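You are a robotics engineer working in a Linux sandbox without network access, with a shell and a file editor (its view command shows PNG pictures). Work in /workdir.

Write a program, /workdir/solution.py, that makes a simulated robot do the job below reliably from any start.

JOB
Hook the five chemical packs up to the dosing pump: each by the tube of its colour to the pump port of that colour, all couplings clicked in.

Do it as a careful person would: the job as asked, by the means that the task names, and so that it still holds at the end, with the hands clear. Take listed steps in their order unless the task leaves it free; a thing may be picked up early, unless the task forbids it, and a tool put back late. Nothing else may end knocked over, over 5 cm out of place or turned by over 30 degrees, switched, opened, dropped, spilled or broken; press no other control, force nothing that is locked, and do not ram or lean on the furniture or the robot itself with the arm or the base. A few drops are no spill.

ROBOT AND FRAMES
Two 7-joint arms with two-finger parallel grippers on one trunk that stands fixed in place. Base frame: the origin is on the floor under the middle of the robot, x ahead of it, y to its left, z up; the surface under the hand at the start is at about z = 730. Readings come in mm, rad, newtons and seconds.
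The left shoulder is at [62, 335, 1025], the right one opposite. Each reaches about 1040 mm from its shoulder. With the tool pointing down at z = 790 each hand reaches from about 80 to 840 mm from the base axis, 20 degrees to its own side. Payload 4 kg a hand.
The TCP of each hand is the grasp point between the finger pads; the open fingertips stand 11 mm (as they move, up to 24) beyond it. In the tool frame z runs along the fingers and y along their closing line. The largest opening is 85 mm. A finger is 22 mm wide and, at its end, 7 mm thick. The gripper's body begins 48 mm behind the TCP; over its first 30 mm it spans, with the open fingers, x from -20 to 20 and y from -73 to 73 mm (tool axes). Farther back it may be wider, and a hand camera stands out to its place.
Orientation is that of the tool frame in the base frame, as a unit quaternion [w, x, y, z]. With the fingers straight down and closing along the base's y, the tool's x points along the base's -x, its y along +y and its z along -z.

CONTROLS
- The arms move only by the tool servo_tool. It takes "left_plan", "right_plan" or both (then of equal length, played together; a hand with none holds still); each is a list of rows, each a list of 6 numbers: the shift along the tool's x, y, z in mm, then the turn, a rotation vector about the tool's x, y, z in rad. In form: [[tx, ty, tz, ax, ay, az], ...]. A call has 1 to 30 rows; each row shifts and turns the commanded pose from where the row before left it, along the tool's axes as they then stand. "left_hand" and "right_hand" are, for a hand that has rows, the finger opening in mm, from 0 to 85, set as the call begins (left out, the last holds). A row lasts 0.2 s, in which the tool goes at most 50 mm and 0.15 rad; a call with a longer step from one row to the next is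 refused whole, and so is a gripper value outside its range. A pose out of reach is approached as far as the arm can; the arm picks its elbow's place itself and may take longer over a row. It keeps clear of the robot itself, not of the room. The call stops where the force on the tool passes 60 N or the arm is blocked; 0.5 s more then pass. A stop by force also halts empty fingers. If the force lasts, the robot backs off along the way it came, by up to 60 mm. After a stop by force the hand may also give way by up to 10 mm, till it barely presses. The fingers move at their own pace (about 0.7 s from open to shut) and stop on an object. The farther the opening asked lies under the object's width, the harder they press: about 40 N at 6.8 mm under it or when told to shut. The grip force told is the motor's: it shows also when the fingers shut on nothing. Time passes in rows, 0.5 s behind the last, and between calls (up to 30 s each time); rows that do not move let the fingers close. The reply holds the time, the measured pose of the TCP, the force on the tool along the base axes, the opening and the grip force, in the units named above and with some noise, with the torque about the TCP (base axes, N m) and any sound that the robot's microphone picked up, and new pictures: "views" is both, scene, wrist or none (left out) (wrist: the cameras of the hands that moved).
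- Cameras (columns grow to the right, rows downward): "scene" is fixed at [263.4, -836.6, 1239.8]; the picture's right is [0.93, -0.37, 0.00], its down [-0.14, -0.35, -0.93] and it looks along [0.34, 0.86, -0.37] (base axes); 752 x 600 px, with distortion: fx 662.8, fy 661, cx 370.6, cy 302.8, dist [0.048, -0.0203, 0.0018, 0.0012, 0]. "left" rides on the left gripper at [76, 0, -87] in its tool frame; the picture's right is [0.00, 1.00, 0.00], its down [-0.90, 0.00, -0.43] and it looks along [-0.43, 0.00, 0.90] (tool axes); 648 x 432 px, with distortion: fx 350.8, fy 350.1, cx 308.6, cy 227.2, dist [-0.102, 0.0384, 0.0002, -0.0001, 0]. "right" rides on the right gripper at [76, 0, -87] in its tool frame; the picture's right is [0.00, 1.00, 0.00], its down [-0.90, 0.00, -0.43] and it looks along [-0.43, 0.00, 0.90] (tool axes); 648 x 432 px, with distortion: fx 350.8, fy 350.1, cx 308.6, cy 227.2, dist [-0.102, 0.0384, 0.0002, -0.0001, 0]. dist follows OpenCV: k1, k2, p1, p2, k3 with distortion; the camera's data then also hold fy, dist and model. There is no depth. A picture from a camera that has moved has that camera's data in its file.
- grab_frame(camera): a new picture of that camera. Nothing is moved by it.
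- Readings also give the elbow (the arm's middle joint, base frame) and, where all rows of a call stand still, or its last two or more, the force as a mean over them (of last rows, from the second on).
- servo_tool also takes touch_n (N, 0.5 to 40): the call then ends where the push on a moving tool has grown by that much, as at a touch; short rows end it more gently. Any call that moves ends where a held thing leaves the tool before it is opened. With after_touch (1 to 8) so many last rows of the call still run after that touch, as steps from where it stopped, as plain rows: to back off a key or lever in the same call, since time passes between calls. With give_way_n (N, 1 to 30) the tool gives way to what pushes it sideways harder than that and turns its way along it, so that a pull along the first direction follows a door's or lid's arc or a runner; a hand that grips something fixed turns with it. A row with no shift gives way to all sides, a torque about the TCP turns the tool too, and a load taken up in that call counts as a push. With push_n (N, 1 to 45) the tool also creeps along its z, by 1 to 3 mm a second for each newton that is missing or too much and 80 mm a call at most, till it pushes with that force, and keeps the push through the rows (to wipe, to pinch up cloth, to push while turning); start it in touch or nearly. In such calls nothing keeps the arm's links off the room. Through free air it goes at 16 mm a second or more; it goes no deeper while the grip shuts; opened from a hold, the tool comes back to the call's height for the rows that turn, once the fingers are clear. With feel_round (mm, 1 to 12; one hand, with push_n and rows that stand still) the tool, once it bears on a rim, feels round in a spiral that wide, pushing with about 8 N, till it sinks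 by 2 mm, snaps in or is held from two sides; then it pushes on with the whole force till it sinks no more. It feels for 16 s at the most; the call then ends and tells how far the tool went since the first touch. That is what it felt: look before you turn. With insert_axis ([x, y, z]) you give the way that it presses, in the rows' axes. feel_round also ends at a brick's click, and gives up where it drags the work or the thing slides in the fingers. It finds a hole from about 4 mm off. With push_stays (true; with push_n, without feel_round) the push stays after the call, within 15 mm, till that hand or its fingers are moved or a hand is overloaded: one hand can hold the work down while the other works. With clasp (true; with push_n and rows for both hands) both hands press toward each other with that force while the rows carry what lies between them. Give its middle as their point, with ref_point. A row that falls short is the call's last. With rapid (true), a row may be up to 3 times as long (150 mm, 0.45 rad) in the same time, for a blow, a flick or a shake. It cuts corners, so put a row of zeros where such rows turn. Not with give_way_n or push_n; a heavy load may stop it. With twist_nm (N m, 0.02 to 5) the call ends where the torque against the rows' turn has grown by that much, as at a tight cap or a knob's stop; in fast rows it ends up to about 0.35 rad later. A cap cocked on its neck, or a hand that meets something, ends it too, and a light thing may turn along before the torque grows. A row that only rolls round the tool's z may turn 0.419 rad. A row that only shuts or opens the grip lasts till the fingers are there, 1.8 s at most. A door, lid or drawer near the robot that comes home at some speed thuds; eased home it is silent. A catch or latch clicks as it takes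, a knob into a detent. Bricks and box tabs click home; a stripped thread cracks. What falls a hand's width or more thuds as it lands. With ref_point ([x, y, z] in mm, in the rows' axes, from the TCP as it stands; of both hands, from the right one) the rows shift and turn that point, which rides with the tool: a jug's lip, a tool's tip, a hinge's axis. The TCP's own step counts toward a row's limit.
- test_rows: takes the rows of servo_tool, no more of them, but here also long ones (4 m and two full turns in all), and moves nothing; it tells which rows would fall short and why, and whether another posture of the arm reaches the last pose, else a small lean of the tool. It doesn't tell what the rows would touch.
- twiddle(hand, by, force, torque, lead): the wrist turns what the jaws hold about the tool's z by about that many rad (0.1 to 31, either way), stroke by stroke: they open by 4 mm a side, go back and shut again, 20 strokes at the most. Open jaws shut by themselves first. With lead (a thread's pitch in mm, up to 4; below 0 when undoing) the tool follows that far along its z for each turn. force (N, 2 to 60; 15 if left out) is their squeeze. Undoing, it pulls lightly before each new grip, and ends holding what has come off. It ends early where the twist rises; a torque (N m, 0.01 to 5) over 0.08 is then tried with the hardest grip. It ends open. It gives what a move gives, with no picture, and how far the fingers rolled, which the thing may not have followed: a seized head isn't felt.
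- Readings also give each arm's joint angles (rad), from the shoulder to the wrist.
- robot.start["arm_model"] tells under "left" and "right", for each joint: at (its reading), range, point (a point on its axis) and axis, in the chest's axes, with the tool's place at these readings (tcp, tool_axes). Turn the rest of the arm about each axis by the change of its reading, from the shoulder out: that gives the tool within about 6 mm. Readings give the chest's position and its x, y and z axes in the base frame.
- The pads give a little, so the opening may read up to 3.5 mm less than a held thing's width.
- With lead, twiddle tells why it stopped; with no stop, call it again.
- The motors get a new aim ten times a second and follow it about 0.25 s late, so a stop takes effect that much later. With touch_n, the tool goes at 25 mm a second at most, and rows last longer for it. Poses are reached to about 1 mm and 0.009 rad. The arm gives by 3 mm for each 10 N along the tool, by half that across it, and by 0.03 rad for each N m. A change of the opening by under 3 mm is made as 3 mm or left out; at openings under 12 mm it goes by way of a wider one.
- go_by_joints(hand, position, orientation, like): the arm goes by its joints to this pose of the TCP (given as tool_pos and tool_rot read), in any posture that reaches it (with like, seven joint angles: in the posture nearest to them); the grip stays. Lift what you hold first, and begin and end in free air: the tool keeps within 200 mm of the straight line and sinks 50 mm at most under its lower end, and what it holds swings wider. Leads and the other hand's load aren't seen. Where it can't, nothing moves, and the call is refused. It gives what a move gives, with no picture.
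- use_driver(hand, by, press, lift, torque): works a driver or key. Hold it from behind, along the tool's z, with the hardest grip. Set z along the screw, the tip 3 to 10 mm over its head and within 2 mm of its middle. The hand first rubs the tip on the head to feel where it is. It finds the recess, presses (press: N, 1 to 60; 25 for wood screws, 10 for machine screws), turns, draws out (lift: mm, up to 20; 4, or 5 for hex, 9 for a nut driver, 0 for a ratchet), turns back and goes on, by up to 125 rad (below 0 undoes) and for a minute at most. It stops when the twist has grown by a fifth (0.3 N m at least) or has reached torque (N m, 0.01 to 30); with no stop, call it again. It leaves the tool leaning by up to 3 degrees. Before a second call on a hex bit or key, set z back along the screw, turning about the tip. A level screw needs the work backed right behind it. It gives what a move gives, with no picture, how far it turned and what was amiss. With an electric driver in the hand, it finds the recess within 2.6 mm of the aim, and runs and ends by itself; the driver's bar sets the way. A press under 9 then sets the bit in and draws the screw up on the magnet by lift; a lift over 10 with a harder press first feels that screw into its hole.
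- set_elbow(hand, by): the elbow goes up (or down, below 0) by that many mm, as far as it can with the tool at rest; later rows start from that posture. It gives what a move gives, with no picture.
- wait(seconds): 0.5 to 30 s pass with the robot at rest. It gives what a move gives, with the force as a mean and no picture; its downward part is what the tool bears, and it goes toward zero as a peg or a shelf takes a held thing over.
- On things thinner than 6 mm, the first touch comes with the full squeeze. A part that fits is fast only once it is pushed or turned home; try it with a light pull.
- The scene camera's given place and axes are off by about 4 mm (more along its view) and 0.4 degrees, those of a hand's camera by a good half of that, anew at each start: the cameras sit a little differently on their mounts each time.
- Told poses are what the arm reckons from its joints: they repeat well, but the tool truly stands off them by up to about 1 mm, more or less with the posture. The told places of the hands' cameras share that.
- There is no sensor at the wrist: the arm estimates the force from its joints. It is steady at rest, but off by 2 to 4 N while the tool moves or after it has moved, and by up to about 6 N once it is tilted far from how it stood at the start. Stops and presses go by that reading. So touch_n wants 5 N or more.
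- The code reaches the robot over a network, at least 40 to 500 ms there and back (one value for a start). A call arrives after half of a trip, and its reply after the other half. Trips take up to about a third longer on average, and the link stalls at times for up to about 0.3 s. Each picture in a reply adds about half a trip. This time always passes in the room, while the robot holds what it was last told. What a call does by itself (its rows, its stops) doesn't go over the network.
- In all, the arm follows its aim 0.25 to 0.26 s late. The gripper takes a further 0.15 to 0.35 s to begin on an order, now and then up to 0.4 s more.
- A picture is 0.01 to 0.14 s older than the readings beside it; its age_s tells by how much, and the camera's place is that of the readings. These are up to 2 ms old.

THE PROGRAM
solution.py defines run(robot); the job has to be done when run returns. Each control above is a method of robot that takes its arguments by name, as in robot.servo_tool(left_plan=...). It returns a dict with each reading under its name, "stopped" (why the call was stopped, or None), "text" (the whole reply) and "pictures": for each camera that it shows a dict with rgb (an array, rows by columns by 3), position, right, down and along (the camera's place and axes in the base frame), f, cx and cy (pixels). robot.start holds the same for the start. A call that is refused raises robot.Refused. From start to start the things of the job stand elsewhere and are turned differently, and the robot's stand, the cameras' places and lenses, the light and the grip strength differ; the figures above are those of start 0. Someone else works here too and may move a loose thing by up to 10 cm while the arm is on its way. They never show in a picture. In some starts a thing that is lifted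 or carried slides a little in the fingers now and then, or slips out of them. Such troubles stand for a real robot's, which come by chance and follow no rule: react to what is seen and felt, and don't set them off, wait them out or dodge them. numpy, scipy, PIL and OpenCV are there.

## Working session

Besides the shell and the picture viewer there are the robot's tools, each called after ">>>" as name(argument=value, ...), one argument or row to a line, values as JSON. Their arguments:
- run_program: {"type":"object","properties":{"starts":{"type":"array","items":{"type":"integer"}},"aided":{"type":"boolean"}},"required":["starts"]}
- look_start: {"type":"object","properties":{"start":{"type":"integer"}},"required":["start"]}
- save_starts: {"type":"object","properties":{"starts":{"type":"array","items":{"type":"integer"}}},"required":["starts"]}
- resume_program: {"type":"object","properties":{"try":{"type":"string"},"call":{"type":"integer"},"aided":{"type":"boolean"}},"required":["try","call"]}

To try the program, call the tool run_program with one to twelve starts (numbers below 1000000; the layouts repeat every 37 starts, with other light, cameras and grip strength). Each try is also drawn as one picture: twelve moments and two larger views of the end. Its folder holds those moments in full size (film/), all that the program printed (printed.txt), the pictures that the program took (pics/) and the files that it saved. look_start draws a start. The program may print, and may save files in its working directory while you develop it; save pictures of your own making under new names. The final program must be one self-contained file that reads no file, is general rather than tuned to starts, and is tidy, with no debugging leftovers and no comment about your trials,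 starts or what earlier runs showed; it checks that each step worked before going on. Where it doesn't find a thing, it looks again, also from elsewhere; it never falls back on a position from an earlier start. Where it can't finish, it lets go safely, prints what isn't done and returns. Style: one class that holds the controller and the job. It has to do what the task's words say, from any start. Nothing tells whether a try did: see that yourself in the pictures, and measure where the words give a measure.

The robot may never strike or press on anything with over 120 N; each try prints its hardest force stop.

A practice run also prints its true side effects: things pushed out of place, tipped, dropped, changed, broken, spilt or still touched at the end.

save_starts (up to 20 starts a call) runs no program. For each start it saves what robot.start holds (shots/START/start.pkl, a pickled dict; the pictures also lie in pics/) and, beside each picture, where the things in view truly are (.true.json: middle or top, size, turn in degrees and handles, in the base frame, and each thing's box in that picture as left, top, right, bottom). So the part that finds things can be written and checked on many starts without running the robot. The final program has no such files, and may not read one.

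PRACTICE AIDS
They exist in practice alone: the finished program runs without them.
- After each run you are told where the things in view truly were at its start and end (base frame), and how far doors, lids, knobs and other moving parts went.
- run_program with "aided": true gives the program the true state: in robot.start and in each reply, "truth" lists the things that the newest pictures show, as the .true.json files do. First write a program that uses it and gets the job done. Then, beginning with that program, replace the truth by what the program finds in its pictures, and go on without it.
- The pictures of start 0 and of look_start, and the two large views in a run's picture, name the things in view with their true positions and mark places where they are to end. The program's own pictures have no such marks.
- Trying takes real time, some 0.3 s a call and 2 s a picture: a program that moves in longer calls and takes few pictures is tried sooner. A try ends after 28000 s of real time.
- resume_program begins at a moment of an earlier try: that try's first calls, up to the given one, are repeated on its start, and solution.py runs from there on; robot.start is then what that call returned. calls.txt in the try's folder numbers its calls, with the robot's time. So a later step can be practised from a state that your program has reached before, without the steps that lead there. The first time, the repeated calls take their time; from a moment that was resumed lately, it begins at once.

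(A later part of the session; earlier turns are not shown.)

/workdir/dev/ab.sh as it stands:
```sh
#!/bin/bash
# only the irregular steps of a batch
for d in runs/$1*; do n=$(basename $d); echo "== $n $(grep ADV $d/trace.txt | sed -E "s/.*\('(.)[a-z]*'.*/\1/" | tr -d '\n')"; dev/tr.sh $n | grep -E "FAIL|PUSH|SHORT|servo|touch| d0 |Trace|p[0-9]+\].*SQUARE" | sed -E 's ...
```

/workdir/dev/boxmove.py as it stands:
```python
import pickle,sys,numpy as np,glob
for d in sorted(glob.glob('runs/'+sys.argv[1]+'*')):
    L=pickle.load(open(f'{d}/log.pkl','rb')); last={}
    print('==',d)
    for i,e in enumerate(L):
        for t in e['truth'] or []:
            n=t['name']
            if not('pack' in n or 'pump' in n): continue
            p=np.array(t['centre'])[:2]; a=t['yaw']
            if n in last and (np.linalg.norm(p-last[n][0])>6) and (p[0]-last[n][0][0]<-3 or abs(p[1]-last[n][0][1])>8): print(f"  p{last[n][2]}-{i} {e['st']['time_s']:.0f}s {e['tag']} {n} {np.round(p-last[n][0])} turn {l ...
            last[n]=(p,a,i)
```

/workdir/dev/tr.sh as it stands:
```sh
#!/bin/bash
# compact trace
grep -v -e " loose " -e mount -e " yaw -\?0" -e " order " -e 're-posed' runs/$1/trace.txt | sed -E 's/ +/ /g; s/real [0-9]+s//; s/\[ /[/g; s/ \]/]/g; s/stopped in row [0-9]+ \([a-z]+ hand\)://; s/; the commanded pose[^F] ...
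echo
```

>>> run_program(
  starts=[24,25,26,27,28,29,30,31,32,33,34,35],
  aided=true,
)

```text
start 24: the program ran to its end; ended at 854 s after 401 calls; force stops 0; side effects: none; picture: runs/026_start24/film.png
truly, at the start (base frame, mm): red tube middle [464.0, -128.0, 733.0]; red coupling middle [584.0, -40.0, 737.0], turned 114.0 degrees; red coupling middle [610.0, -98.0, 737.0], turned 114.0 degrees; yellow tube middle [479.0, -413.0, 733.0]; yellow coupling middle [600.0, -328.0, 737.0], turned 113.0 degrees; yellow coupling middle [625.0, -387.0, 737.0], turned 113.0 degrees; green tube middle [361.0, 100.0, 734.0]; green coupling middle [508.0, 157.0, 743.0], turned 103.0 degrees; green coupling middle [502.0, 71.0, 737.0], turned 95.0 degrees; blue tube middle [462.0, 160.0, 733.0]; blue coupling middle [603.0, 112.0, 737.0], turned 59.0 degrees; blue coupling middle [570.0, 58.0, 737.0], turned 59.0 degrees; purple tube middle [415.0, -264.0, 733.0]; purple coupling middle [528.0, -167.0, 737.0], turned 118.0 degrees; purple coupling middle [558.0, -224.0, 737.0], turned 118.0 degrees
truly, at the end (base frame, mm): red tube middle [551.0, 112.0, 753.0]; red coupling middle [675.0, 266.0, 775.0], turned 91.0 degrees; red coupling middle [675.0, -41.0, 775.0], turned 89.0 degrees; yellow tube middle [551.0, 8.0, 756.0]; yellow coupling middle [675.0, 165.0, 775.0], turned 90.0 degrees; yellow coupling middle [675.0, -141.0, 775.0], turned 90.0 degrees; green tube middle [552.0, -86.0, 751.0]; green coupling middle [675.0, 69.0, 775.0], turned 91.0 degrees; green coupling middle [675.0, -241.0, 775.0], turned 88.0 degrees; blue tube middle [546.0, -230.0, 753.0]; blue coupling middle [675.0, -92.0, 775.0], turned 91.0 degrees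; blue coupling middle [675.0, -369.0, 775.0], turned 88.0 degrees; purple tube middle [546.0, -328.0, 750.0]; purple coupling middle [675.0, -192.0, 775.0], turned 91.0 degrees; purple coupling middle [675.0, -464.0, 775.0], turned 89.0 degrees; thumb nut middle [479.0, 442.0, 750.0], turned 90.0 degrees
truly, parts that move: waffle iron lid turns from 0 (shut) to 100 (open) degrees: 100 at the start, 100 to 100 on the way, 100 at the end
plugged 10 tried 0 real 1788s

start 25: the program ran to its end; ended at 851 s after 416 calls; force stops 0; side effects: none; picture: runs/026_start25/film.png
truly, at the start (base frame, mm): red tube middle [413.0, -10.0, 733.0]; red coupling middle [529.0, 81.0, 737.0], turned 116.0 degrees; red coupling middle [557.0, 24.0, 737.0], turned 116.0 degrees; yellow tube middle [397.0, -222.0, 733.0]; yellow coupling middle [509.0, -125.0, 737.0], turned 119.0 degrees; yellow coupling middle [539.0, -181.0, 737.0], turned 119.0 degrees; green tube middle [442.0, 301.0, 733.0]; green coupling middle [561.0, 390.0, 737.0], turned 114.0 degrees; green coupling middle [587.0, 332.0, 737.0], turned 114.0 degrees; blue tube middle [402.0, 156.0, 733.0]; blue coupling middle [520.0, 246.0, 737.0], turned 115.0 degrees; blue coupling middle [547.0, 188.0, 737.0], turned 115.0 degrees; purple tube middle [439.0, -94.0, 733.0]; purple coupling middle [573.0, -30.0, 737.0], turned 103.0 degrees; purple coupling middle [587.0, -92.0, 737.0], turned 103.0 degrees; dosing pump middle [688.0, 50.0, 815.0], turned -90.0 degrees
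truly, at the end (base frame, mm): red tube middle [504.0, 313.0, 751.0]; red coupling middle [624.0, 472.0, 775.0], turned 91.0 degrees; red coupling middle [624.0, 151.0, 774.0], turned 87.0 degrees; yellow tube middle [502.0, 204.0, 752.0]; yellow coupling middle [624.0, 364.0, 775.0], turned 94.0 degrees; yellow coupling middle [625.0, 50.0, 775.0], turned 89.0 degrees; green tube middle [504.0, 110.0, 755.0]; green coupling middle [625.0, 270.0, 775.0], turned 90.0 degrees; green coupling middle [625.0, -50.0, 775.0], turned 90.0 degrees; blue tube middle [495.0, -33.0, 752.0]; blue coupling middle [625.0, 100.0, 775.0], turned 91.0 degrees; blue coupling middle [625.0, -170.0, 775.0], turned 90.0 degrees; purple tube middle [496.0, -138.0, 751.0]; purple coupling middle [625.0, 0.0, 775.0], turned 92.0 degrees; purple coupling middle [625.0, -275.0, 775.0], turned 89.0 degrees; thumb nut middle [429.0, 642.0, 750.0], turned 90.0 degrees
truly, parts that move: waffle iron lid turns from 0 (shut) to 100 (open) degrees: 100 at the start, 100 to 100 on the way, 100 at the end
plugged 10 tried 0 real 1992s

start 26: the program ran to its end; ended at 1087 s after 451 calls; force stops 0; side effects: none; picture: runs/026_start26/film.png
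truly, at the start (base frame, mm): red tube middle [529.0, 147.0, 733.0]; red coupling middle [677.0, 147.0, 737.0], turned 78.0 degrees; red coupling middle [663.0, 84.0, 737.0], turned 78.0 degrees; yellow tube middle [475.0, -251.0, 733.0]; yellow coupling middle [594.0, -163.0, 737.0], turned 114.0 degrees; yellow coupling middle [620.0, -221.0, 737.0], turned 114.0 degrees; green tube middle [505.0, 463.0, 733.0]; green coupling middle [651.0, 437.0, 737.0], turned 68.0 degrees; green coupling middle [627.0, 378.0, 737.0], turned 68.0 degrees; blue tube middle [548.0, 304.0, 733.0]; blue coupling middle [695.0, 322.0, 737.0], turned 85.0 degrees; blue coupling middle [689.0, 258.0, 737.0], turned 85.0 degrees; purple tube middle [524.0, -76.0, 733.0]; purple coupling middle [653.0, -1.0, 737.0], turned 108.0 degrees; purple coupling middle [672.0, -62.0, 737.0], turned 108.0 degrees
truly, at the end (base frame, mm): red tube middle [602.0, 303.0, 752.0]; red coupling middle [725.0, 460.0, 775.0], turned 92.0 degrees; red coupling middle [725.0, 149.0, 775.0], turned 89.0 degrees; yellow tube middle [602.0, 207.0, 753.0]; yellow coupling middle [724.0, 364.0, 774.0], turned 92.0 degrees; yellow coupling middle [725.0, 49.0, 775.0], turned 88.0 degrees; green tube middle [604.0, 111.0, 758.0]; green coupling middle [725.0, -51.0, 774.0], turned -91.0 degrees; green coupling middle [725.0, 270.0, 775.0], turned -90.0 degrees; blue tube middle [595.0, -33.0, 750.0]; blue coupling middle [725.0, 98.0, 775.0], turned 91.0 degrees; blue coupling middle [725.0, -163.0, 775.0], turned 90.0 degrees; purple tube middle [594.0, -134.0, 753.0]; purple coupling middle [725.0, -2.0, 775.0], turned 91.0 degrees; purple coupling middle [725.0, -265.0, 775.0], turned 90.0 degrees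; thumb nut middle [529.0, 642.0, 750.0], turned 90.0 degrees
truly, parts that move: waffle iron lid turns from 0 (shut) to 100 (open) degrees: 100 at the start, 100 to 100 on the way, 100 at the end; dough press lever turns from 0 (shut) to 66 (open) degrees: -0 at the start, -0 to -0 on the way, -0 at the end
plugged 10 tried 0 real 2181s

start 27: the program ran to its end; ended at 1459 s after 661 calls; force stops 0; side effects: none; picture: runs/026_start27/film.png
truly, at the start (base frame, mm): red tube middle [431.0, -31.0, 735.0]; red coupling middle [576.0, 11.0, 738.0], turned 95.0 degrees; red coupling middle [575.0, -46.0, 737.0], turned 95.0 degrees; yellow tube middle [478.0, -228.0, 733.0]; yellow coupling middle [627.0, -230.0, 737.0], turned 77.0 degrees; yellow coupling middle [612.0, -293.0, 737.0], turned 77.0 degrees; green tube middle [477.0, 210.0, 733.0]; green coupling middle [589.0, 307.0, 737.0], turned 118.0 degrees; green coupling middle [619.0, 250.0, 737.0], turned 118.0 degrees; blue tube middle [482.0, 52.0, 735.0]; blue coupling middle [609.0, 133.0, 737.0], turned 111.0 degrees; blue coupling middle [625.0, 72.0, 737.0], turned 115.0 degrees; purple tube middle [447.0, -127.0, 733.0]; purple coupling middle [591.0, -134.0, 737.0], turned 76.0 degrees; purple coupling middle [590.0, -156.0, 737.0], turned 86.0 degrees; delimer pack middle [742.0, 170.0, 810.0], turned -90.0 degrees
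truly, at the end (base frame, mm): red tube middle [558.0, 200.0, 766.0]; red coupling middle [675.0, 51.0, 775.0], turned -70.0 degrees; red coupling middle [675.0, 360.0, 775.0], turned 90.0 degrees; yellow tube middle [553.0, 107.0, 750.0]; yellow coupling middle [675.0, 264.0, 775.0], turned 92.0 degrees; yellow coupling middle [674.0, -49.0, 775.0], turned 87.0 degrees; green tube middle [554.0, 7.0, 756.0]; green coupling middle [674.0, 169.0, 775.0], turned 92.0 degrees; green coupling middle [675.0, -149.0, 775.0], turned 89.0 degrees; blue tube middle [549.0, -105.0, 753.0]; blue coupling middle [675.0, 0.0, 775.0], turned 91.0 degrees; blue coupling middle [673.0, -258.0, 774.0], turned 85.0 degrees; purple tube middle [544.0, -231.0, 750.0]; purple coupling middle [674.0, -100.0, 775.0], turned 92.0 degrees; purple coupling middle [674.0, -364.0, 774.0], turned 88.0 degrees; rinse jet middle [395.0, 530.0, 746.0], turned 90.0 degrees
truly, parts that move: waffle iron lid turns from 0 (shut) to 100 (open) degrees: 100 at the start, 100 to 100 on the way, 100 at the end
plugged 10 tried 2 real 3363s

start 28: the program ran to its end; ended at 843 s after 405 calls; force stops 0; side effects: none; picture: runs/026_start28/film.png
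truly, at the start (base frame, mm): red tube middle [465.0, -13.0, 735.0]; red coupling middle [588.0, 68.0, 737.0], turned 111.0 degrees; red coupling middle [608.0, 21.0, 738.0], turned 114.0 degrees; yellow tube middle [484.0, -367.0, 733.0]; yellow coupling middle [595.0, -268.0, 737.0], turned 119.0 degrees; yellow coupling middle [627.0, -324.0, 737.0], turned 119.0 degrees; green tube middle [380.0, 163.0, 733.0]; green coupling middle [479.0, 274.0, 737.0], turned 126.0 degrees; green coupling middle [516.0, 222.0, 737.0], turned 126.0 degrees; blue tube middle [468.0, 191.0, 739.0]; blue coupling middle [612.0, 180.0, 737.0], turned 75.0 degrees; blue coupling middle [596.0, 118.0, 737.0], turned 75.0 degrees; purple tube middle [487.0, -63.0, 734.0]; purple coupling middle [631.0, -53.0, 737.0], turned 80.0 degrees; purple coupling middle [630.0, -107.0, 737.0], turned 84.0 degrees
truly, at the end (base frame, mm): red tube middle [552.0, 206.0, 752.0]; red coupling middle [675.0, 360.0, 775.0], turned 91.0 degrees; red coupling middle [675.0, 51.0, 775.0], turned 89.0 degrees; yellow tube middle [552.0, 107.0, 756.0]; yellow coupling middle [675.0, 265.0, 775.0], turned 91.0 degrees; yellow coupling middle [675.0, -49.0, 775.0], turned 88.0 degrees; green tube middle [553.0, 10.0, 758.0]; green coupling middle [674.0, 170.0, 775.0], turned 91.0 degrees; green coupling middle [675.0, -150.0, 775.0], turned 90.0 degrees; blue tube middle [545.0, -133.0, 750.0]; blue coupling middle [675.0, 0.0, 775.0], turned 91.0 degrees; blue coupling middle [675.0, -270.0, 775.0], turned 89.0 degrees; purple tube middle [568.0, -233.0, 760.0]; purple coupling middle [675.0, -100.0, 775.0], turned -88.0 degrees; purple coupling middle [675.0, -365.0, 775.0], turned -91.0 degrees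; rinse jet middle [395.0, 530.0, 746.0], turned 90.0 degrees
truly, parts that move: waffle iron lid turns from 0 (shut) to 100 (open) degrees: 100 at the start, 100 to 100 on the way, 100 at the end
plugged 10 tried 0 real 1886s

start 29: the program ran to its end; ended at 880 s after 415 calls; force stops 0; side effects: none; picture: runs/026_start29/film.png
truly, at the start (base frame, mm): red tube middle [445.0, 47.0, 733.0]; red coupling middle [592.0, 25.0, 737.0], turned 71.0 degrees; red coupling middle [574.0, -19.0, 737.0], turned 76.0 degrees; yellow tube middle [433.0, -394.0, 733.0]; yellow coupling middle [538.0, -290.0, 737.0], turned 122.0 degrees; yellow coupling middle [573.0, -344.0, 737.0], turned 122.0 degrees; green tube middle [360.0, 301.0, 733.0]; green coupling middle [508.0, 302.0, 737.0], turned 78.0 degrees; green coupling middle [495.0, 239.0, 737.0], turned 78.0 degrees; blue tube middle [405.0, 94.0, 735.0]; blue coupling middle [530.0, 164.0, 737.0], turned 106.0 degrees; blue coupling middle [539.0, 146.0, 738.0], turned 125.0 degrees; purple tube middle [447.0, -167.0, 733.0]; purple coupling middle [595.0, -151.0, 737.0], turned 84.0 degrees; purple coupling middle [588.0, -215.0, 737.0], turned 84.0 degrees
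truly, at the end (base frame, mm): red tube middle [551.0, 219.0, 752.0]; red coupling middle [674.0, 373.0, 775.0], turned 92.0 degrees; red coupling middle [674.0, 61.0, 775.0], turned 87.0 degrees; yellow tube middle [551.0, 112.0, 753.0]; yellow coupling middle [675.0, 265.0, 775.0], turned 91.0 degrees; yellow coupling middle [675.0, -40.0, 775.0], turned 89.0 degrees; green tube middle [552.0, 14.0, 749.0]; green coupling middle [674.0, 169.0, 774.0], turned 92.0 degrees; green coupling middle [675.0, -140.0, 775.0], turned 88.0 degrees; blue tube middle [546.0, -133.0, 755.0]; blue coupling middle [675.0, 10.0, 775.0], turned 90.0 degrees; blue coupling middle [675.0, -270.0, 775.0], turned 90.0 degrees; purple tube middle [546.0, -229.0, 752.0]; purple coupling middle [675.0, -91.0, 775.0], turned 91.0 degrees; purple coupling middle [675.0, -365.0, 775.0], turned 89.0 degrees; rinse jet middle [395.0, 530.0, 746.0], turned 90.0 degrees
truly, parts that move: waffle iron lid turns from 0 (shut) to 100 (open) degrees: 100 at the start, 100 to 100 on the way, 100 at the end
plugged 10 tried 0 real 1929s

start 30: the program ran to its end; ended at 1767 s after 755 calls; force stops 0; side effects: none; picture: runs/026_start30/film.png
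truly, at the start (base frame, mm): red tube middle [394.0, 42.0, 733.0]; red coupling middle [528.0, 107.0, 737.0], turned 103.0 degrees; red coupling middle [543.0, 44.0, 737.0], turned 103.0 degrees; yellow tube middle [430.0, -219.0, 733.0]; yellow coupling middle [575.0, -193.0, 737.0], turned 86.0 degrees; yellow coupling middle [575.0, -257.0, 737.0], turned 88.0 degrees; green tube middle [394.0, 336.0, 733.0]; green coupling middle [516.0, 420.0, 737.0], turned 112.0 degrees; green coupling middle [540.0, 361.0, 737.0], turned 112.0 degrees; blue tube middle [387.0, 179.0, 733.0]; blue coupling middle [502.0, 272.0, 737.0], turned 116.0 degrees; blue coupling middle [531.0, 215.0, 737.0], turned 116.0 degrees; purple tube middle [335.0, -57.0, 735.0]; purple coupling middle [469.0, -13.0, 738.0], turned -63.0 degrees; purple coupling middle [465.0, -110.0, 737.0], turned -120.0 degrees; delimer pack middle [692.0, 270.0, 810.0], turned -90.0 degrees
truly, at the end (base frame, mm): red tube middle [501.0, 306.0, 752.0]; red coupling middle [624.0, 458.0, 775.0], turned 93.0 degrees; red coupling middle [624.0, 150.0, 775.0], turned 88.0 degrees; yellow tube middle [502.0, 206.0, 754.0]; yellow coupling middle [624.0, 364.0, 775.0], turned 92.0 degrees; yellow coupling middle [624.0, 51.0, 775.0], turned 87.0 degrees; green tube middle [504.0, 109.0, 750.0]; green coupling middle [624.0, 269.0, 774.0], turned 93.0 degrees; green coupling middle [625.0, -50.0, 775.0], turned 88.0 degrees; blue tube middle [499.0, -39.0, 757.0]; blue coupling middle [625.0, -166.0, 775.0], turned -90.0 degrees; blue coupling middle [625.0, 100.0, 775.0], turned -91.0 degrees; purple tube middle [518.0, -132.0, 759.0]; purple coupling middle [625.0, -1.0, 775.0], turned -89.0 degrees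; purple coupling middle [625.0, -264.0, 775.0], turned -91.0 degrees; hub spacer middle [506.0, 635.0, 750.0], turned -90.0 degrees
truly, parts that move: waffle iron lid turns from 0 (shut) to 100 (open) degrees: 100 at the start, 100 to 100 on the way, 100 at the end; dough press lever turns from 0 (shut) to 66 (open) degrees: -0 at the start, -0 to -0 on the way, -0 at the end
plugged 10 tried 5 real 4393s

start 31: the program ran to its end; ended at 973 s after 461 calls; force stops 0; side effects: none; picture: runs/026_start31/film.png
truly, at the start (base frame, mm): red tube middle [440.0, -80.0, 733.0]; red coupling middle [557.0, 17.0, 737.0], turned 117.0 degrees; red coupling middle [582.0, -46.0, 737.0], turned 117.0 degrees; yellow tube middle [430.0, -360.0, 733.0]; yellow coupling middle [569.0, -308.0, 737.0], turned 98.0 degrees; yellow coupling middle [578.0, -372.0, 737.0], turned 98.0 degrees; green tube middle [366.0, 219.0, 733.0]; green coupling middle [493.0, 299.0, 737.0], turned 110.0 degrees; green coupling middle [507.0, 248.0, 737.0], turned 115.0 degrees; blue tube middle [423.0, 92.0, 733.0]; blue coupling middle [554.0, 164.0, 737.0], turned 106.0 degrees; blue coupling middle [572.0, 98.0, 737.0], turned 107.0 degrees; purple tube middle [347.0, -107.0, 735.0]; purple coupling middle [507.0, -86.0, 743.0], turned 85.0 degrees; purple coupling middle [455.0, -224.0, 737.0], turned 55.0 degrees; delimer pack middle [679.0, 161.0, 810.0], turned -92.0 degrees
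truly, at the end (base frame, mm): red tube middle [529.0, 213.0, 761.0]; red coupling middle [625.0, 51.0, 775.0], turned 88.0 degrees; red coupling middle [625.0, 367.0, 775.0], turned 91.0 degrees; yellow tube middle [501.0, 80.0, 767.0]; yellow coupling middle [616.0, 243.0, 775.0], turned 105.0 degrees; yellow coupling middle [622.0, -49.0, 775.0], turned 87.0 degrees; green tube middle [501.0, 7.0, 757.0]; green coupling middle [624.0, 159.0, 775.0], turned 92.0 degrees; green coupling middle [625.0, -149.0, 775.0], turned 88.0 degrees; blue tube middle [514.0, -99.0, 770.0]; blue coupling middle [624.0, 0.0, 775.0], turned 91.0 degrees; blue coupling middle [624.0, -263.0, 775.0], turned 84.0 degrees; purple tube middle [495.0, -233.0, 751.0]; purple coupling middle [625.0, -100.0, 775.0], turned 91.0 degrees; purple coupling middle [625.0, -365.0, 775.0], turned 89.0 degrees; hub spacer middle [506.0, 535.0, 750.0], turned -90.0 degrees
truly, parts that move: waffle iron lid turns from 0 (shut) to 100 (open) degrees: 100 at the start, 100 to 100 on the way, 100 at the end
plugged 10 tried 4 real 2224s

start 32: the program ran to its end; ended at 841 s after 383 calls; force stops 0; side effects: none; picture: runs/026_start32/film.png
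truly, at the start (base frame, mm): red tube middle [408.0, 90.0, 733.0]; red coupling middle [550.0, 44.0, 737.0], turned 59.0 degrees; red coupling middle [517.0, -11.0, 737.0], turned 59.0 degrees; yellow tube middle [338.0, -262.0, 733.0]; yellow coupling middle [479.0, -217.0, 737.0], turned 95.0 degrees; yellow coupling middle [485.0, -281.0, 737.0], turned 95.0 degrees; green tube middle [368.0, 395.0, 733.0]; green coupling middle [516.0, 391.0, 737.0], turned 76.0 degrees; green coupling middle [501.0, 329.0, 737.0], turned 76.0 degrees; blue tube middle [386.0, 207.0, 733.0]; blue coupling middle [534.0, 196.0, 737.0], turned 74.0 degrees; blue coupling middle [515.0, 135.0, 737.0], turned 74.0 degrees; purple tube middle [418.0, -41.0, 733.0]; purple coupling middle [554.0, -100.0, 737.0], turned 54.0 degrees; purple coupling middle [516.0, -152.0, 737.0], turned 54.0 degrees
truly, at the end (base frame, mm): red tube middle [505.0, 254.0, 759.0]; red coupling middle [624.0, 418.0, 775.0], turned 93.0 degrees; red coupling middle [624.0, 101.0, 775.0], turned 87.0 degrees; yellow tube middle [503.0, 156.0, 753.0]; yellow coupling middle [625.0, 315.0, 775.0], turned 91.0 degrees; yellow coupling middle [625.0, 1.0, 775.0], turned 89.0 degrees; green tube middle [503.0, 60.0, 755.0]; green coupling middle [625.0, 218.0, 775.0], turned 90.0 degrees; green coupling middle [625.0, -99.0, 775.0], turned 90.0 degrees; blue tube middle [496.0, -84.0, 753.0]; blue coupling middle [625.0, 50.0, 775.0], turned 91.0 degrees; blue coupling middle [625.0, -220.0, 775.0], turned 89.0 degrees; purple tube middle [495.0, -185.0, 751.0]; purple coupling middle [625.0, -50.0, 775.0], turned 91.0 degrees; purple coupling middle [625.0, -315.0, 774.0], turned 89.0 degrees; hub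 spacer middle [506.0, 585.0, 750.0], turned -90.0 degrees
truly, parts that move: waffle iron lid turns from 0 (shut) to 100 (open) degrees: 100 at the start, 100 to 100 on the way, 100 at the end
plugged 10 tried 0 real 1844s

start 33: the program ran to its end; ended at 954 s after 412 calls; force stops 0; side effects: none; picture: runs/026_start33/film.png
truly, at the start (base frame, mm): red tube middle [427.0, -123.0, 735.0]; red coupling middle [562.0, -75.0, 737.0], turned 96.0 degrees; red coupling middle [580.0, -135.0, 737.0], turned 96.0 degrees; yellow tube middle [471.0, -310.0, 733.0]; yellow coupling middle [618.0, -331.0, 737.0], turned 69.0 degrees; yellow coupling middle [596.0, -391.0, 737.0], turned 69.0 degrees; green tube middle [410.0, 196.0, 733.0]; green coupling middle [547.0, 252.0, 737.0], turned 100.0 degrees; green coupling middle [558.0, 189.0, 737.0], turned 100.0 degrees; blue tube middle [378.0, -25.0, 733.0]; blue coupling middle [512.0, 38.0, 737.0], turned 103.0 degrees; blue coupling middle [527.0, -24.0, 737.0], turned 103.0 degrees; purple tube middle [412.0, -215.0, 733.0]; purple coupling middle [557.0, -239.0, 737.0], turned 71.0 degrees; purple coupling middle [543.0, -281.0, 737.0], turned 71.0 degrees; dosing pump middle [725.0, -148.0, 815.0], turned -88.0 degrees
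truly, at the end (base frame, mm): red tube middle [551.0, 104.0, 752.0]; red coupling middle [674.0, 259.0, 775.0], turned 93.0 degrees; red coupling middle [675.0, -48.0, 775.0], turned 88.0 degrees; yellow tube middle [553.0, 8.0, 752.0]; yellow coupling middle [675.0, 165.0, 775.0], turned 91.0 degrees; yellow coupling middle [675.0, -148.0, 775.0], turned 89.0 degrees; green tube middle [553.0, -89.0, 755.0]; green coupling middle [675.0, 70.0, 775.0], turned 91.0 degrees; green coupling middle [675.0, -248.0, 775.0], turned 90.0 degrees; blue tube middle [545.0, -234.0, 752.0]; blue coupling middle [675.0, -98.0, 775.0], turned 91.0 degrees; blue coupling middle [675.0, -370.0, 775.0], turned 89.0 degrees; purple tube middle [546.0, -334.0, 751.0]; purple coupling middle [675.0, -198.0, 775.0], turned 91.0 degrees; purple coupling middle [675.0, -471.0, 775.0], turned 89.0 degrees; drive nozzle middle [395.0, 480.0, 746.0], turned 90.0 degrees
truly, parts that move: waffle iron lid turns from 0 (shut) to 100 (open) degrees: 100 at the start, 100 to 100 on the way, 100 at the end
plugged 10 tried 0 real 1950s

start 34: the program ran to its end; ended at 944 s after 404 calls; force stops 0; side effects: none; picture: runs/026_start34/film.png
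truly, at the start (base frame, mm): red tube middle [441.0, -1.0, 733.0]; red coupling middle [557.0, 94.0, 737.0], turned 119.0 degrees; red coupling middle [580.0, 41.0, 737.0], turned 118.0 degrees; yellow tube middle [452.0, -360.0, 733.0]; yellow coupling middle [551.0, -249.0, 737.0], turned 126.0 degrees; yellow coupling middle [589.0, -301.0, 737.0], turned 126.0 degrees; green tube middle [412.0, 316.0, 733.0]; green coupling middle [551.0, 367.0, 737.0], turned 98.0 degrees; green coupling middle [560.0, 304.0, 737.0], turned 98.0 degrees; blue tube middle [367.0, 205.0, 733.0]; blue coupling middle [512.0, 176.0, 737.0], turned 66.0 degrees; blue coupling middle [487.0, 117.0, 737.0], turned 66.0 degrees; purple tube middle [394.0, -110.0, 734.0]; purple coupling middle [533.0, -126.0, 738.0], turned 73.0 degrees; purple coupling middle [538.0, -102.0, 738.0], turned 101.0 degrees; delimer pack middle [692.0, 220.0, 810.0], turned -90.0 degrees
truly, at the end (base frame, mm): red tube middle [502.0, 255.0, 752.0]; red coupling middle [625.0, 410.0, 775.0], turned 91.0 degrees; red coupling middle [625.0, 101.0, 775.0], turned 89.0 degrees; yellow tube middle [502.0, 157.0, 755.0]; yellow coupling middle [625.0, 315.0, 775.0], turned 91.0 degrees; yellow coupling middle [625.0, 1.0, 775.0], turned 88.0 degrees; green tube middle [504.0, 60.0, 752.0]; green coupling middle [624.0, 219.0, 775.0], turned 93.0 degrees; green coupling middle [625.0, -100.0, 775.0], turned 89.0 degrees; blue tube middle [496.0, -84.0, 750.0]; blue coupling middle [625.0, -220.0, 775.0], turned 89.0 degrees; purple tube middle [518.0, -182.0, 759.0]; purple coupling middle [625.0, -50.0, 775.0], turned -89.0 degrees; purple coupling middle [625.0, -315.0, 775.0], turned -91.0 degrees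; hub spacer middle [506.0, 585.0, 750.0], turned -90.0 degrees; nozzle board middle [384.0, 630.0, 740.0], turned -90.0 degrees
truly, parts that move: waffle iron lid turns from 0 (shut) to 100 (open) degrees: 100 at the start, 100 to 100 on the way, 100 at the end
plugged 10 tried 0 real 1992s

start 35: the program ran to its end; ended at 982 s after 437 calls; force stops 0; side effects: none; picture: runs/026_start35/film.png
truly, at the start (base frame, mm): red tube middle [430.0, -33.0, 734.0]; red coupling middle [545.0, 59.0, 737.0], turned 120.0 degrees; red coupling middle [570.0, 11.0, 737.0], turned 117.0 degrees; yellow tube middle [337.0, -184.0, 734.0]; yellow coupling middle [459.0, -249.0, 737.0], turned 49.0 degrees; yellow coupling middle [461.0, -270.0, 737.0], turned 64.0 degrees; green tube middle [362.0, 253.0, 736.0]; green coupling middle [493.0, 322.0, 738.0], turned 110.0 degrees; green coupling middle [511.0, 259.0, 739.0], turned 102.0 degrees; blue tube middle [428.0, 257.0, 735.0]; blue coupling middle [567.0, 189.0, 737.0], turned 50.0 degrees; blue coupling middle [498.0, 124.0, 738.0], turned 44.0 degrees; purple tube middle [367.0, -111.0, 735.0]; purple coupling middle [505.0, -89.0, 738.0], turned 84.0 degrees; purple coupling middle [519.0, -131.0, 737.0], turned 90.0 degrees; delimer pack middle [692.0, 220.0, 810.0], turned -90.0 degrees
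truly, at the end (base frame, mm): red tube middle [501.0, 253.0, 753.0]; red coupling middle [625.0, 409.0, 775.0], turned 91.0 degrees; red coupling middle [625.0, 101.0, 775.0], turned 88.0 degrees; yellow tube middle [502.0, 157.0, 754.0]; yellow coupling middle [625.0, 315.0, 775.0], turned 91.0 degrees; yellow coupling middle [625.0, 1.0, 775.0], turned 88.0 degrees; green tube middle [504.0, 62.0, 752.0]; green coupling middle [624.0, 219.0, 775.0], turned 91.0 degrees; green coupling middle [625.0, -99.0, 775.0], turned 88.0 degrees; blue tube middle [495.0, -83.0, 754.0]; blue coupling middle [625.0, 50.0, 775.0], turned 90.0 degrees; blue coupling middle [625.0, -220.0, 775.0], turned 90.0 degrees; purple tube middle [496.0, -186.0, 755.0]; purple coupling middle [625.0, -322.0, 775.0], turned -91.0 degrees; purple coupling middle [625.0, -50.0, 775.0], turned -89.0 degrees; thumb nut middle [429.0, 592.0, 750.0], turned 90.0 degrees
truly, parts that move: waffle iron lid turns from 0 (shut) to 100 (open) degrees: 100 at the start, 100 to 100 on the way, 100 at the end
plugged 10 tried 2 real 2211s
```

```bash
cd /workdir && dev/ab.sh 026 200 2>&1 | head -80; python3 dev/boxmove.py 026 2>&1 | head -40
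```

```text
== 026_start24 ppggbbrrryy
[604s p61] R red pump T [551 -13] c3.8 |take tube d0 y-56 o19 c4.4 w4.3 p-0.8 
== 026_start25 rryyyppbbgg
[333s p33] L yellow pack tube [580 167] c4.7 |take tube d0 y21 o19 c4.5 w4.8 p0.3 
[683s p73] L green pack T [561 389] c0.1 |take T d1 y25 o28 c0.1 w14 p0.0|lean +2 s-0.0| touch 7.0 [20 0.1 -3.9]| 2 False end [-3 0 -3]|lean -7 s0.7| ok
== 026_start26 rrbbbyypppggg
[400s p33] R blue pack T [550 -16] c3.6 |take tube d0 y-52 o19 c4.3 w4.5 p0.2 
[779s p65] R purple pump tube [617 -121] c4.6 |take tube d0 y48 o19 c4.5 w4.8 p-0.0 
[876s p76] L green pack tube [649 437] c4.5 |take tube d0 y-22 o19 c4.4 w4.8 p0.3|touch 6.0 [0.2 0.5 4.3]
== 026_start27 yypppbbbbggggggggrrrr
[263s p26] R purple pack tube [590 -155] c4.1 |take tube d0 y0 o19 c4.1 w4.4 p0.9 
[546s p51] R blue pump tube [569 -119] c5.8 |take T d1 y36 o28 c7.4 |FAIL: another tube is between the fingers
[588s p59] R blue pump tube [560 -124] c5.9 |take tube d0 y50 o19 c5.8 w4.8 p0.3|SQUARE blue pack 669>686
[814s p79] R green pump tube [548 -195] c5.0 |take tube d0 y-73 o19 c4.9 w4.0 p-5.7|touch 6.0 [-0.3 -0.4 4.]
[863s p83] R green pump tube [563 -182] c4.7 |take tube d0 y-65 o19 c4.6 w4.0 p-7.9|touch 6.0 [0.9 -0.4 7.2]
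[908s p87] R green pump tube [554 -178] c4.5 |take tube d0 y-63 o19 c4.5 w4.4 p-6.8|touch 6.0 [1.1 -0.4 8.8]
[954s p91] R green pump T [560 -181] c2.8 |take tube d0 y-61 o19 c4.5 w4.0 p-0.8|touch 6.0 [0.3 -0.8 7.7]
[998s p95] R green pump tube [555 -178] c4.5 |take tube d0 y-64 o19 c4.5 w4.4 p-5.1|touch 6.0 [1.1 0.2 8.7]
[1045s p99] R green pump tube [560 -182] c4.6 |take T d1 y-60 o28 c4.5|touch 6.0 [0.5 1.3 2.3] w14 p-11|lean -8 s-2.3|  2 False end [-3 0 1]|lean -0 s-2.1|  2 False end [-7 1 -1]|lean +0 s-0.0|  2 Fal
[1204s p117] R red pump tube [608 -88 739] c5.5 |take tube d0 y-95 o11 c10 w4.8 p7.8 
[1258s p121] L red pack tube [554 -74] c5.1 |take tube d0 y-79 o19 c5.4 w4.4 p-0.5 
== 026_start28 bbrryypppgg
[512s p54] R purple pack T [633 -103] c0.6 |take tube d0 y-41 o19 c4.2 w4.8 p2.4 
== 026_start29 ggrryyppbbb
[333s p33] L red pump T [568 56] c0.2 |take T d1 y-62 o28 c0.2 w15 p-12|lean -7 s0.9|  2 False end [-5 2 1]|lean +2 s-0.0| ok|servo left None None w 26 [665 57 793]
[685s p70] L blue pump tube [531 160] c5.2 |take tube d0 y12 o19 c4.9 w5.2 p0.2|touch 6.0 [0.3 -0.5 5.5]
== 026_start30 ggrrrrryyyppbbbbbbbb
[288s p26] L red pack T [528 105] c0.0 |take T d1 y15 o28 c0.1 w15 p0.0|lean +1 s-0.4|  2 False end [-4 3 -4]|lean -10 s-0.2|  2 False end [-4 4 -1]|lean +2 s-0.5| ok
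[446s p38] L red pump T [495 158] c0.3 |take T d1 y-68 o24 c0.8 w15 p-12|lean -6 s-0.8|  2 False end [-6 1 0]|lean -1 s-0.6|  2 False end [-5 1 0]|lean +0 s-0.3|  2 False end [-2 3 -1] |FAIL: the coup
[588s p51] L red pump T [535 129] c0.2 |take T d1 y-50 o28 c0.2 w15 p-9.2|lean -2 s-1.3|  2 False end [-4 1 -1]|lean -3 s-1.0|  2 False end [-6 -1 0]|lean +2 s-1.2|  2 False end [-6 -1 -1] |FAIL: the 
[705s p62] L red pump T [573 154] c0.1 |take T d1 y-39 o28 c0.1 w15 p-11|lean -7 s-0.7|  2 False end [-6 0 -1]|lean +1 s-1.0|  2 False end [-7 -1 0]|lean -1 s-0.8|  2 False end [-7 0 -1] |FAIL: the co
[820s p73] L red pump T [537 110] c2.7 |take T d1 y-57 o28 c2.7 w15 p-8.6|lean -5 s-1.1|  2 False end [-6 -1 0]|lean +1 s-1.5| ok
[1008s p89] L yellow pack T [531 326] c1.0 |take T d1 y45 o28 c0.2 w15 p-7.7|lean -1 s-0.1|  2 False end [-9 0 -4]|lean -9 s1.1|  2 False end [-8 3 -1]|lean -1 s-0.7|  2 False end [-9 0 0] |FAIL: the 
[1350s p122] L blue pump tube [502 269] c5.3 |take tube d0 y39 o19 c5.4 w5.1 p1.9 
[1398s p126] L blue pump tube [444 268] c5.0 |take tube d0 y60 o19 c5.6|touch 6.0 [-0.8 -0.2 2.9] w4.8 p-0.6|touch 6.0 [0.5 -0. 5.8]
[1444s p130] R blue pack tube [519 111] c5.5 |take tube d0 y-2 o19 c5.4 w4.4 p-0.8 
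[1496s p134] L blue pump tube [495 178] c5.0 |take tube d0 y22 o19 c5.1 w4.8 p3.1 
[1544s p138] L blue pump tube [495 218] c5.1  |FAIL: the coupling is harder to get at than it seemed
[1560s p141] R blue pack tube [529 90] c5.1 |take tube d0 y-10 o19 c4.4 w4.1 p0.5|touch 6.0 [0.7 -0.3 5.1]
== 026_start31 yyppbbggrrrrrrr
[669s p68] L red pump T [581 -46] c0.8  |FAIL: the coupling is harder to get at than it seemed
[683s p71] L red pump T [581 -47] c0.1 |take tube d0 y25 o19 c10 w4.8 p0.5|touch 6.0 [0.4 -0.5 4.8]
[821s p82] L red pack tube [491 198] c10 |take tube d0 y66 o19 c14|touch 6.0 [1. 0.2 11] |FAIL: something is under the fingers
[844s p85] L red pack tube [495 193] c13 |take tube d0 y62 o19 c11|touch 6.0 [0.1 -0.3 5.9] |FAIL: something is under the fingers
[869s p88] L red pack T [498 190] c7.8 |take tube d0 y72 o19 c12 w5.3 p-0.8|touch 7.0 [5. 7. -2.5]|touch 7.0 [3.2 4.3 -2.2] |FAIL: the tube is caught
== 026_start32 rryyppbbgg
== 026_start33 rryypppbbgg
[422s p40] R purple pack tube [549 -263] c4.1 |take tube d0 y-9 o19 c4.1 w4.4 p-0.9 
[757s p72] L green pack T [545 251] c0.0 |take T d1 y9 o28 c0.0 w14 p-1.9|hang -20 tilt 76 [576 -208 737]|lean -9 s0.2|  2 False end [-3 0 -1]|lean +1 s0.3| ok
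== 026_start34 bbggrryyppp
[726s p68] R purple pump tube [538 -104] c5.5 |take tube d0 y7 o19 c5.5 w5.2 p3.6 
== 026_start35 ggrryyyppbbbb
[409s p40] R yellow pump tube [461 -269] c4.2 |take tube d0 y-27 o19 c4.2 w4.9 p0.1 
[759s p72] R blue pack T [537 125] c3.8  |FAIL: the coupling is harder to get at than it seemed
[776s p75] R blue pack T [537 125] c0.1 |take upright d0 y-47 o28 c51 |FAIL: another tube is between the fingers
== runs/026_start24
== runs/026_start25
== runs/026_start26
== runs/026_start27
  p60-61 639s survey rinse aid pack [-19.  10.] turn -90.0->-102.0
== runs/026_start28
== runs/026_start29
== runs/026_start30
== runs/026_start31
  p56-91 904s survey presoak pack [-9. -8.] turn -90.0->-80.0
== runs/026_start32
== runs/026_start33
== runs/026_start34
== runs/026_start35
```

```bash
cd /workdir && cat dev/mk.sh && wc -l dev/p*.py && cat dev/p0_head.py
```

```text
#!/bin/bash
cd /workdir
cat dev/p0_head.py > /tmp/sol.py; echo >> /tmp/sol.py; cat dev/p1_see.py dev/p2_move.py dev/p3_job.py >> /tmp/sol.py
if [ "$1" = final ]; then cp /tmp/sol.py solution.py; else cat /tmp/sol.py dev/p9_debug.py > solution.py; fi
python3 -m py_compile solution.py && wc -l solution.py
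   232 dev/p0_head.py
   256 dev/p1_old.py
   307 dev/p1_see.py
   114 dev/p2_move.py
   591 dev/p3_job.py
   420 dev/p3_old.py
   483 dev/p3_v2.py
    79 dev/p9_debug.py
  2482 total
"""Hooks five chemical packs up to a dosing pump, each by the tube of its colour.

The hand cameras find the ports and the loose couplings, and the boxes are set square
against the rail behind them. One coupling at a time is picked up, lined up with its port
by sight and pushed home until it clicks. A coupling that is covered, hemmed in or out of
reach is first laid down in a better place.
Lengths are in mm, angles in rad, forces in N, all in the base frame unless noted.
"""
import itertools
import math
from types import SimpleNamespace as Record

import cv2
import numpy as np
from scipy.optimize import least_squares
from scipy.spatial.transform import Rotation

SIDES = {"left": 1, "right": -1}
OTHER = {"left": "right", "right": "left"}
UP = np.array([0.0, 0.0, 1.0])
TABLE = 730.0

# Colour: hue, and how far it may stray, in degrees.
HUES = {"red": (0, 16), "yellow": (53, 18), "green": (135, 28), "blue": (217, 22), "purple": (271, 24)}

# The parts of a coupling as (place along the axis from the body's middle, radius) at both ends.
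BODY = ((-12.0, 8.1), (12.0, 8.1))
BOOT = ((-22.5, 4.5), (-12.0, 5.7))
STUB = ((-30.0, 3.1), (-22.5, 3.1))
NOSE, BODY_WIDTH, TUBE_WIDTH = 12.0, 15.0, 6.0
LYING = TABLE + 7.5
TUBE_SPAN = 400.0
# The shaded underside makes a coupling seem to point up by this much; within these bounds it counts as level.
PITCH_BIAS, LEVEL = math.radians(1.7), np.radians([-1.5, 4.0])

# A port is a hole in a white disc in a coloured ring, on the upright front of a box.
PORT_HEIGHT = TABLE + 45.0
HOLE_RADIUS, DISC_RADIUS, RING_RADIUS = 3.5, 9.6, 18.0
# Box: width, depth, height, and how far its knobs stand out.
BOXES = {"pump": (300.0, 110.0, 170.0, 10.0), "pack": (88.0, 112.0, 160.0, 0.0)}

# The map of the table: its corner, cell size and cell counts along x and y.
MAP_CORNER, CELL, MAP_SHAPE = np.array([230.0, -720.0]), 1.5, (420, 960)

# The gripper, in the tool frame.
FINGER_TIP, FINGER_HALF_WIDTH, FINGER_THICKNESS = 24.0, 11.0, 8.0
HAND_BALLS = np.array([(0, -14, 12, 13), (0, 14, 12, 13), (0, -30, -25, 16), (0, 30, -25, 16), (0, -50, -62, 22),
                       (0, 50, -62, 22), (0, 0, -110, 45), (0, 0, -180, 50), (81, 0, -97, 32)], float)
TILT, TILT_RANGE = math.radians(24), np.radians([12, 32])
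MOUNT_PLAY = np.array([2.5, 2.5, 2.5, 0.004, 0.004, 0.004])

# The left arm; the right one mirrors it. In its rest posture the wrist can turn far both ways.
SHOULDER, UPPER_ARM, HAND_LENGTH = np.array([60.0, 335.0, 1025.0]), 421.0, 309.5
WRIST_REACH, WRIST_TURN, ELBOW_SWING = (265.0, 700.0), math.radians(105), math.radians(40)
REST, REST_TILT = np.array([430.0, 480.0, 1080.0]), math.radians(10)
REST_JOINTS = [-1.53, 0.52, -1.7, 1.67, -2.59, -1.38, -0.21]
# The hands pass along the row in a lane this far in front of it.
LANE, CARRY_HEIGHT, OVERHEAD = 100.0, TABLE + 112.0, TABLE + 165.0

# The hand's inward yaws and tilts to choose from high over the table, and the tilt that sheds other tubes best.
HIGH_ATTITUDES, HIGH_TILT = np.radians(list(itertools.product(range(0, 50, 5), range(8, 78, 2)))), math.radians(48)

# A tube that hangs from the fingers: the height at which it turns down, how far the fingers are
# ahead of that place and over it, and how far the free end is over the table and toward the tube's bend.
HANG_HEIGHT, HANG_LEAD, HANG_RISE, HANG_CLEAR, HANG_BOW = TABLE + 525.0, 100.0, 30.0, 65.0, 15.0
# Farther to its own side than this, a rising hand would line up with its forearm.
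HANG_ASIDE = 200.0
# A pull that tells of a caught tube, well before it would move a pack.
TAUT = 7.0

# Views of the row of ports: mm beside the pump, yaw and tilt in degrees, distance.
ROW_VIEWS = ((200, 0, 28, 290), (160, -35, 22, 230), (260, 35, 22, 230), (200, 0, 5, 250), (150, 0, 32, 150))
CHECK_VIEWS = ((60, 0, 25, 170), (240, 0, 25, 190), (370, 15, 25, 170))
# Views of one port with a coupling in the hand: how far before, beside and above it.
PORT_VIEWS = ((55, 60, 70), (70, -70, 90), (110, 45, 160), (130, 110, 130))
# Shifts of the view of the table, for when something was not found.
SURVEY_SHIFTS = ((0, 0), (-60, 80), (20, -60), (-110, 0))
# A coupling may pivot in the fingers. Its nose, shoulder and tail, as (along, above) its middle, show
# by how much. Blur makes the lean seem smaller; outside its range the hand would touch the box.
MARKS, LEAN_BIAS, LEAN_RANGE = ((12.0, 7.5), (-12.0, 5.7), (-22.5, 3.0)), math.radians(1.8), np.radians([9, 40])
# The pushes that set a box against the rail behind it and a coupling into its port.
SHOVE, PUSH = 22.0, 30.0
MOST_STEPS = 30


def unit(vector):
    return vector / np.linalg.norm(vector, axis=-1, keepdims=True)


def wrap(angle):
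    return (angle + np.pi) % (2 * np.pi) - np.pi


def ramp(value, low, high):
    """Goes from 0 at low to 1 at high."""
    return np.clip((value - low) / (high - low), 0.0, 1.0)


def heading(yaw, pitch=0.0):
    return np.array([math.cos(yaw) * math.cos(pitch), math.sin(yaw) * math.cos(pitch), math.sin(pitch)])


def turn(axis, angle):
    return Rotation.from_euler(axis, angle).as_matrix()


def attitude(yaw, tilt, roll=0.0):
    """Tool axes with the fingers tilted from straight down toward the heading, then rolled about it."""
    return turn("z", yaw) @ turn("x", roll) @ turn("y", -tilt) @ np.diag([-1.0, 1.0, -1.0])


def backed(pose, distance):
    """A tool pose drawn back along the fingers."""
    return pose[0] - distance * pose[1][:, 2], pose[1]


def mounted(view, mount):
    """A view with its camera shifted and turned on the hand by a correction in the tool frame."""
    swing = view.tool @ Rotation.from_rotvec(mount[3:]).as_matrix() @ view.tool.T
    return Record(**{**vars(view), "pos": view.pos + view.tool @ mount[:3], "axes": view.axes @ swing.T})


def project(view, points):
    """Pixels of points in the base frame."""
    local = (np.asarray(points) - view.pos) @ view.axes.T
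    depth = np.maximum(local[..., 2], 1.0)
    x, y = (np.clip(local[..., i] / depth, -3.0, 3.0) for i in (0, 1))
    k1, k2, p1, p2, k3 = view.dist
    square = np.minimum(x * x + y * y, 2.0)
    gain = 1 + square * (k1 + square * (k2 + square * k3))
    u = x * gain + 2 * p1 * x * y + p2 * (square + 2 * x * x)
    v = y * gain + 2 * p2 * x * y + p1 * (square + 2 * y * y)
    return np.stack([u, v], -1) * np.diag(view.lens)[:2] + view.lens[:2, 2]


def rays(view, pixels):
    """Unit sight lines through pixels."""
    flat = cv2.undistortPointsIter(np.asarray(pixels, float).reshape(-1, 1, 2), view.lens, view.dist,
                                   None, None, (cv2.TERM_CRITERIA_COUNT, 12, 0)).reshape(-1, 2)
    return unit(np.c_[flat, np.ones(len(flat))] @ view.axes)


def at_height(view, pixels, height):
    """Where the sight lines through pixels come down to a height."""
    lines = rays(view, pixels)
    return view.pos + lines * ((height - view.pos[2]) / np.minimum(lines[:, 2:], -1e-3))


def sample(image, pixels):
    """Values of an image at an array of pixels, zero outside it."""
    grid = np.asarray(pixels, np.float32)
    flat = grid.reshape(-1, grid.shape[-2], 2)
    return cv2.remap(image, flat, None, cv2.INTER_LINEAR).reshape(grid.shape[:-1])


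def paint(image, pixels, value):
    """Fills the convex hull of some pixels."""
    cv2.fillConvexPoly(image, cv2.convexHull(np.round(pixels).astype(np.int32)), value)


def pixels_within(view, outline):
    """Rows and columns of the pixels in the convex hull of an outline."""
    mask = np.zeros(view.value.shape, np.uint8)
    paint(mask, outline, 1)
    return np.nonzero(mask)


def prism(centre, axis, ends):
    """Corners of an eight-sided part of a coupling."""
    across = unit(np.cross(UP, axis))
    angles = (np.arange(8)[:, None] + 0.5) * np.pi / 4
    ring = np.cos(angles) * across + np.sin(angles) * np.cross(axis, across)
    return np.vstack([centre + along * axis + radius * ring for along, radius in ends])


def resting(pitch):
    """The height of the middle of a coupling that touches the table."""
    return LYING + NOSE * (math.hypot(math.sin(pitch), 0.02) - 0.02)


def coverage(outline, pixels):
    """How much of each pixel lies in the convex hull of an outline, with a soft edge."""
    corners = outline[cv2.convexHull(outline.astype(np.float32), returnPoints=False)[:, 0]]
    edges = np.roll(corners, -1, 0) - corners
    normals = np.c_[edges[:, 1], -edges[:, 0]] / (np.linalg.norm(edges, axis=1, keepdims=True) + 1e-9)
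    outside = (pixels @ normals.T - (corners * normals).sum(1)).max(1)
    return 0.5 - 0.5 * np.tanh(outside / 1.2)


def cells(points):
    """Map pixels (column, row) of points on the table."""
    return ((np.asarray(points)[..., :2] - MAP_CORNER) / CELL)[..., ::-1]


def row_heading(places):
    """The heading that meets a row of places squarely."""
    x, y, _ = np.transpose(places)
    return -math.atan(np.polyfit(y, x, 1)[0])


def patch(alongs, acrosses):
    """A grid of (along, across) offsets."""
    return np.array(list(itertools.product(alongs, acrosses)), float)


def placed(centre, yaw, offsets):
    """Points on the table at (along, across) offsets from a centre with a heading."""
    return np.asarray(centre)[..., None, :2] + offsets @ turn("z", yaw)[:2, :2].T


class Setback(Exception):
    """A step did not work out; the job goes on from a fresh look."""


class Hookup:
    """The robot's controller and the job."""

    def __init__(self, robot):
        self.robot = robot
        self.state = robot.start
        self.mount = {hand: np.zeros(6) for hand in SIDES}
        self.ports = {}
        self.yaw = 0.0
        self.plugged = set()
        self.tried = []
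        self.holding = None
        self.heard = ""
        self.bare, self.tints = None, None
        rows, columns = np.indices(MAP_SHAPE)
        self.grid = np.dstack([MAP_CORNER[0] + rows * CELL, MAP_CORNER[1] + columns * CELL,
                               np.full(MAP_SHAPE, TABLE + 5.0)])
```

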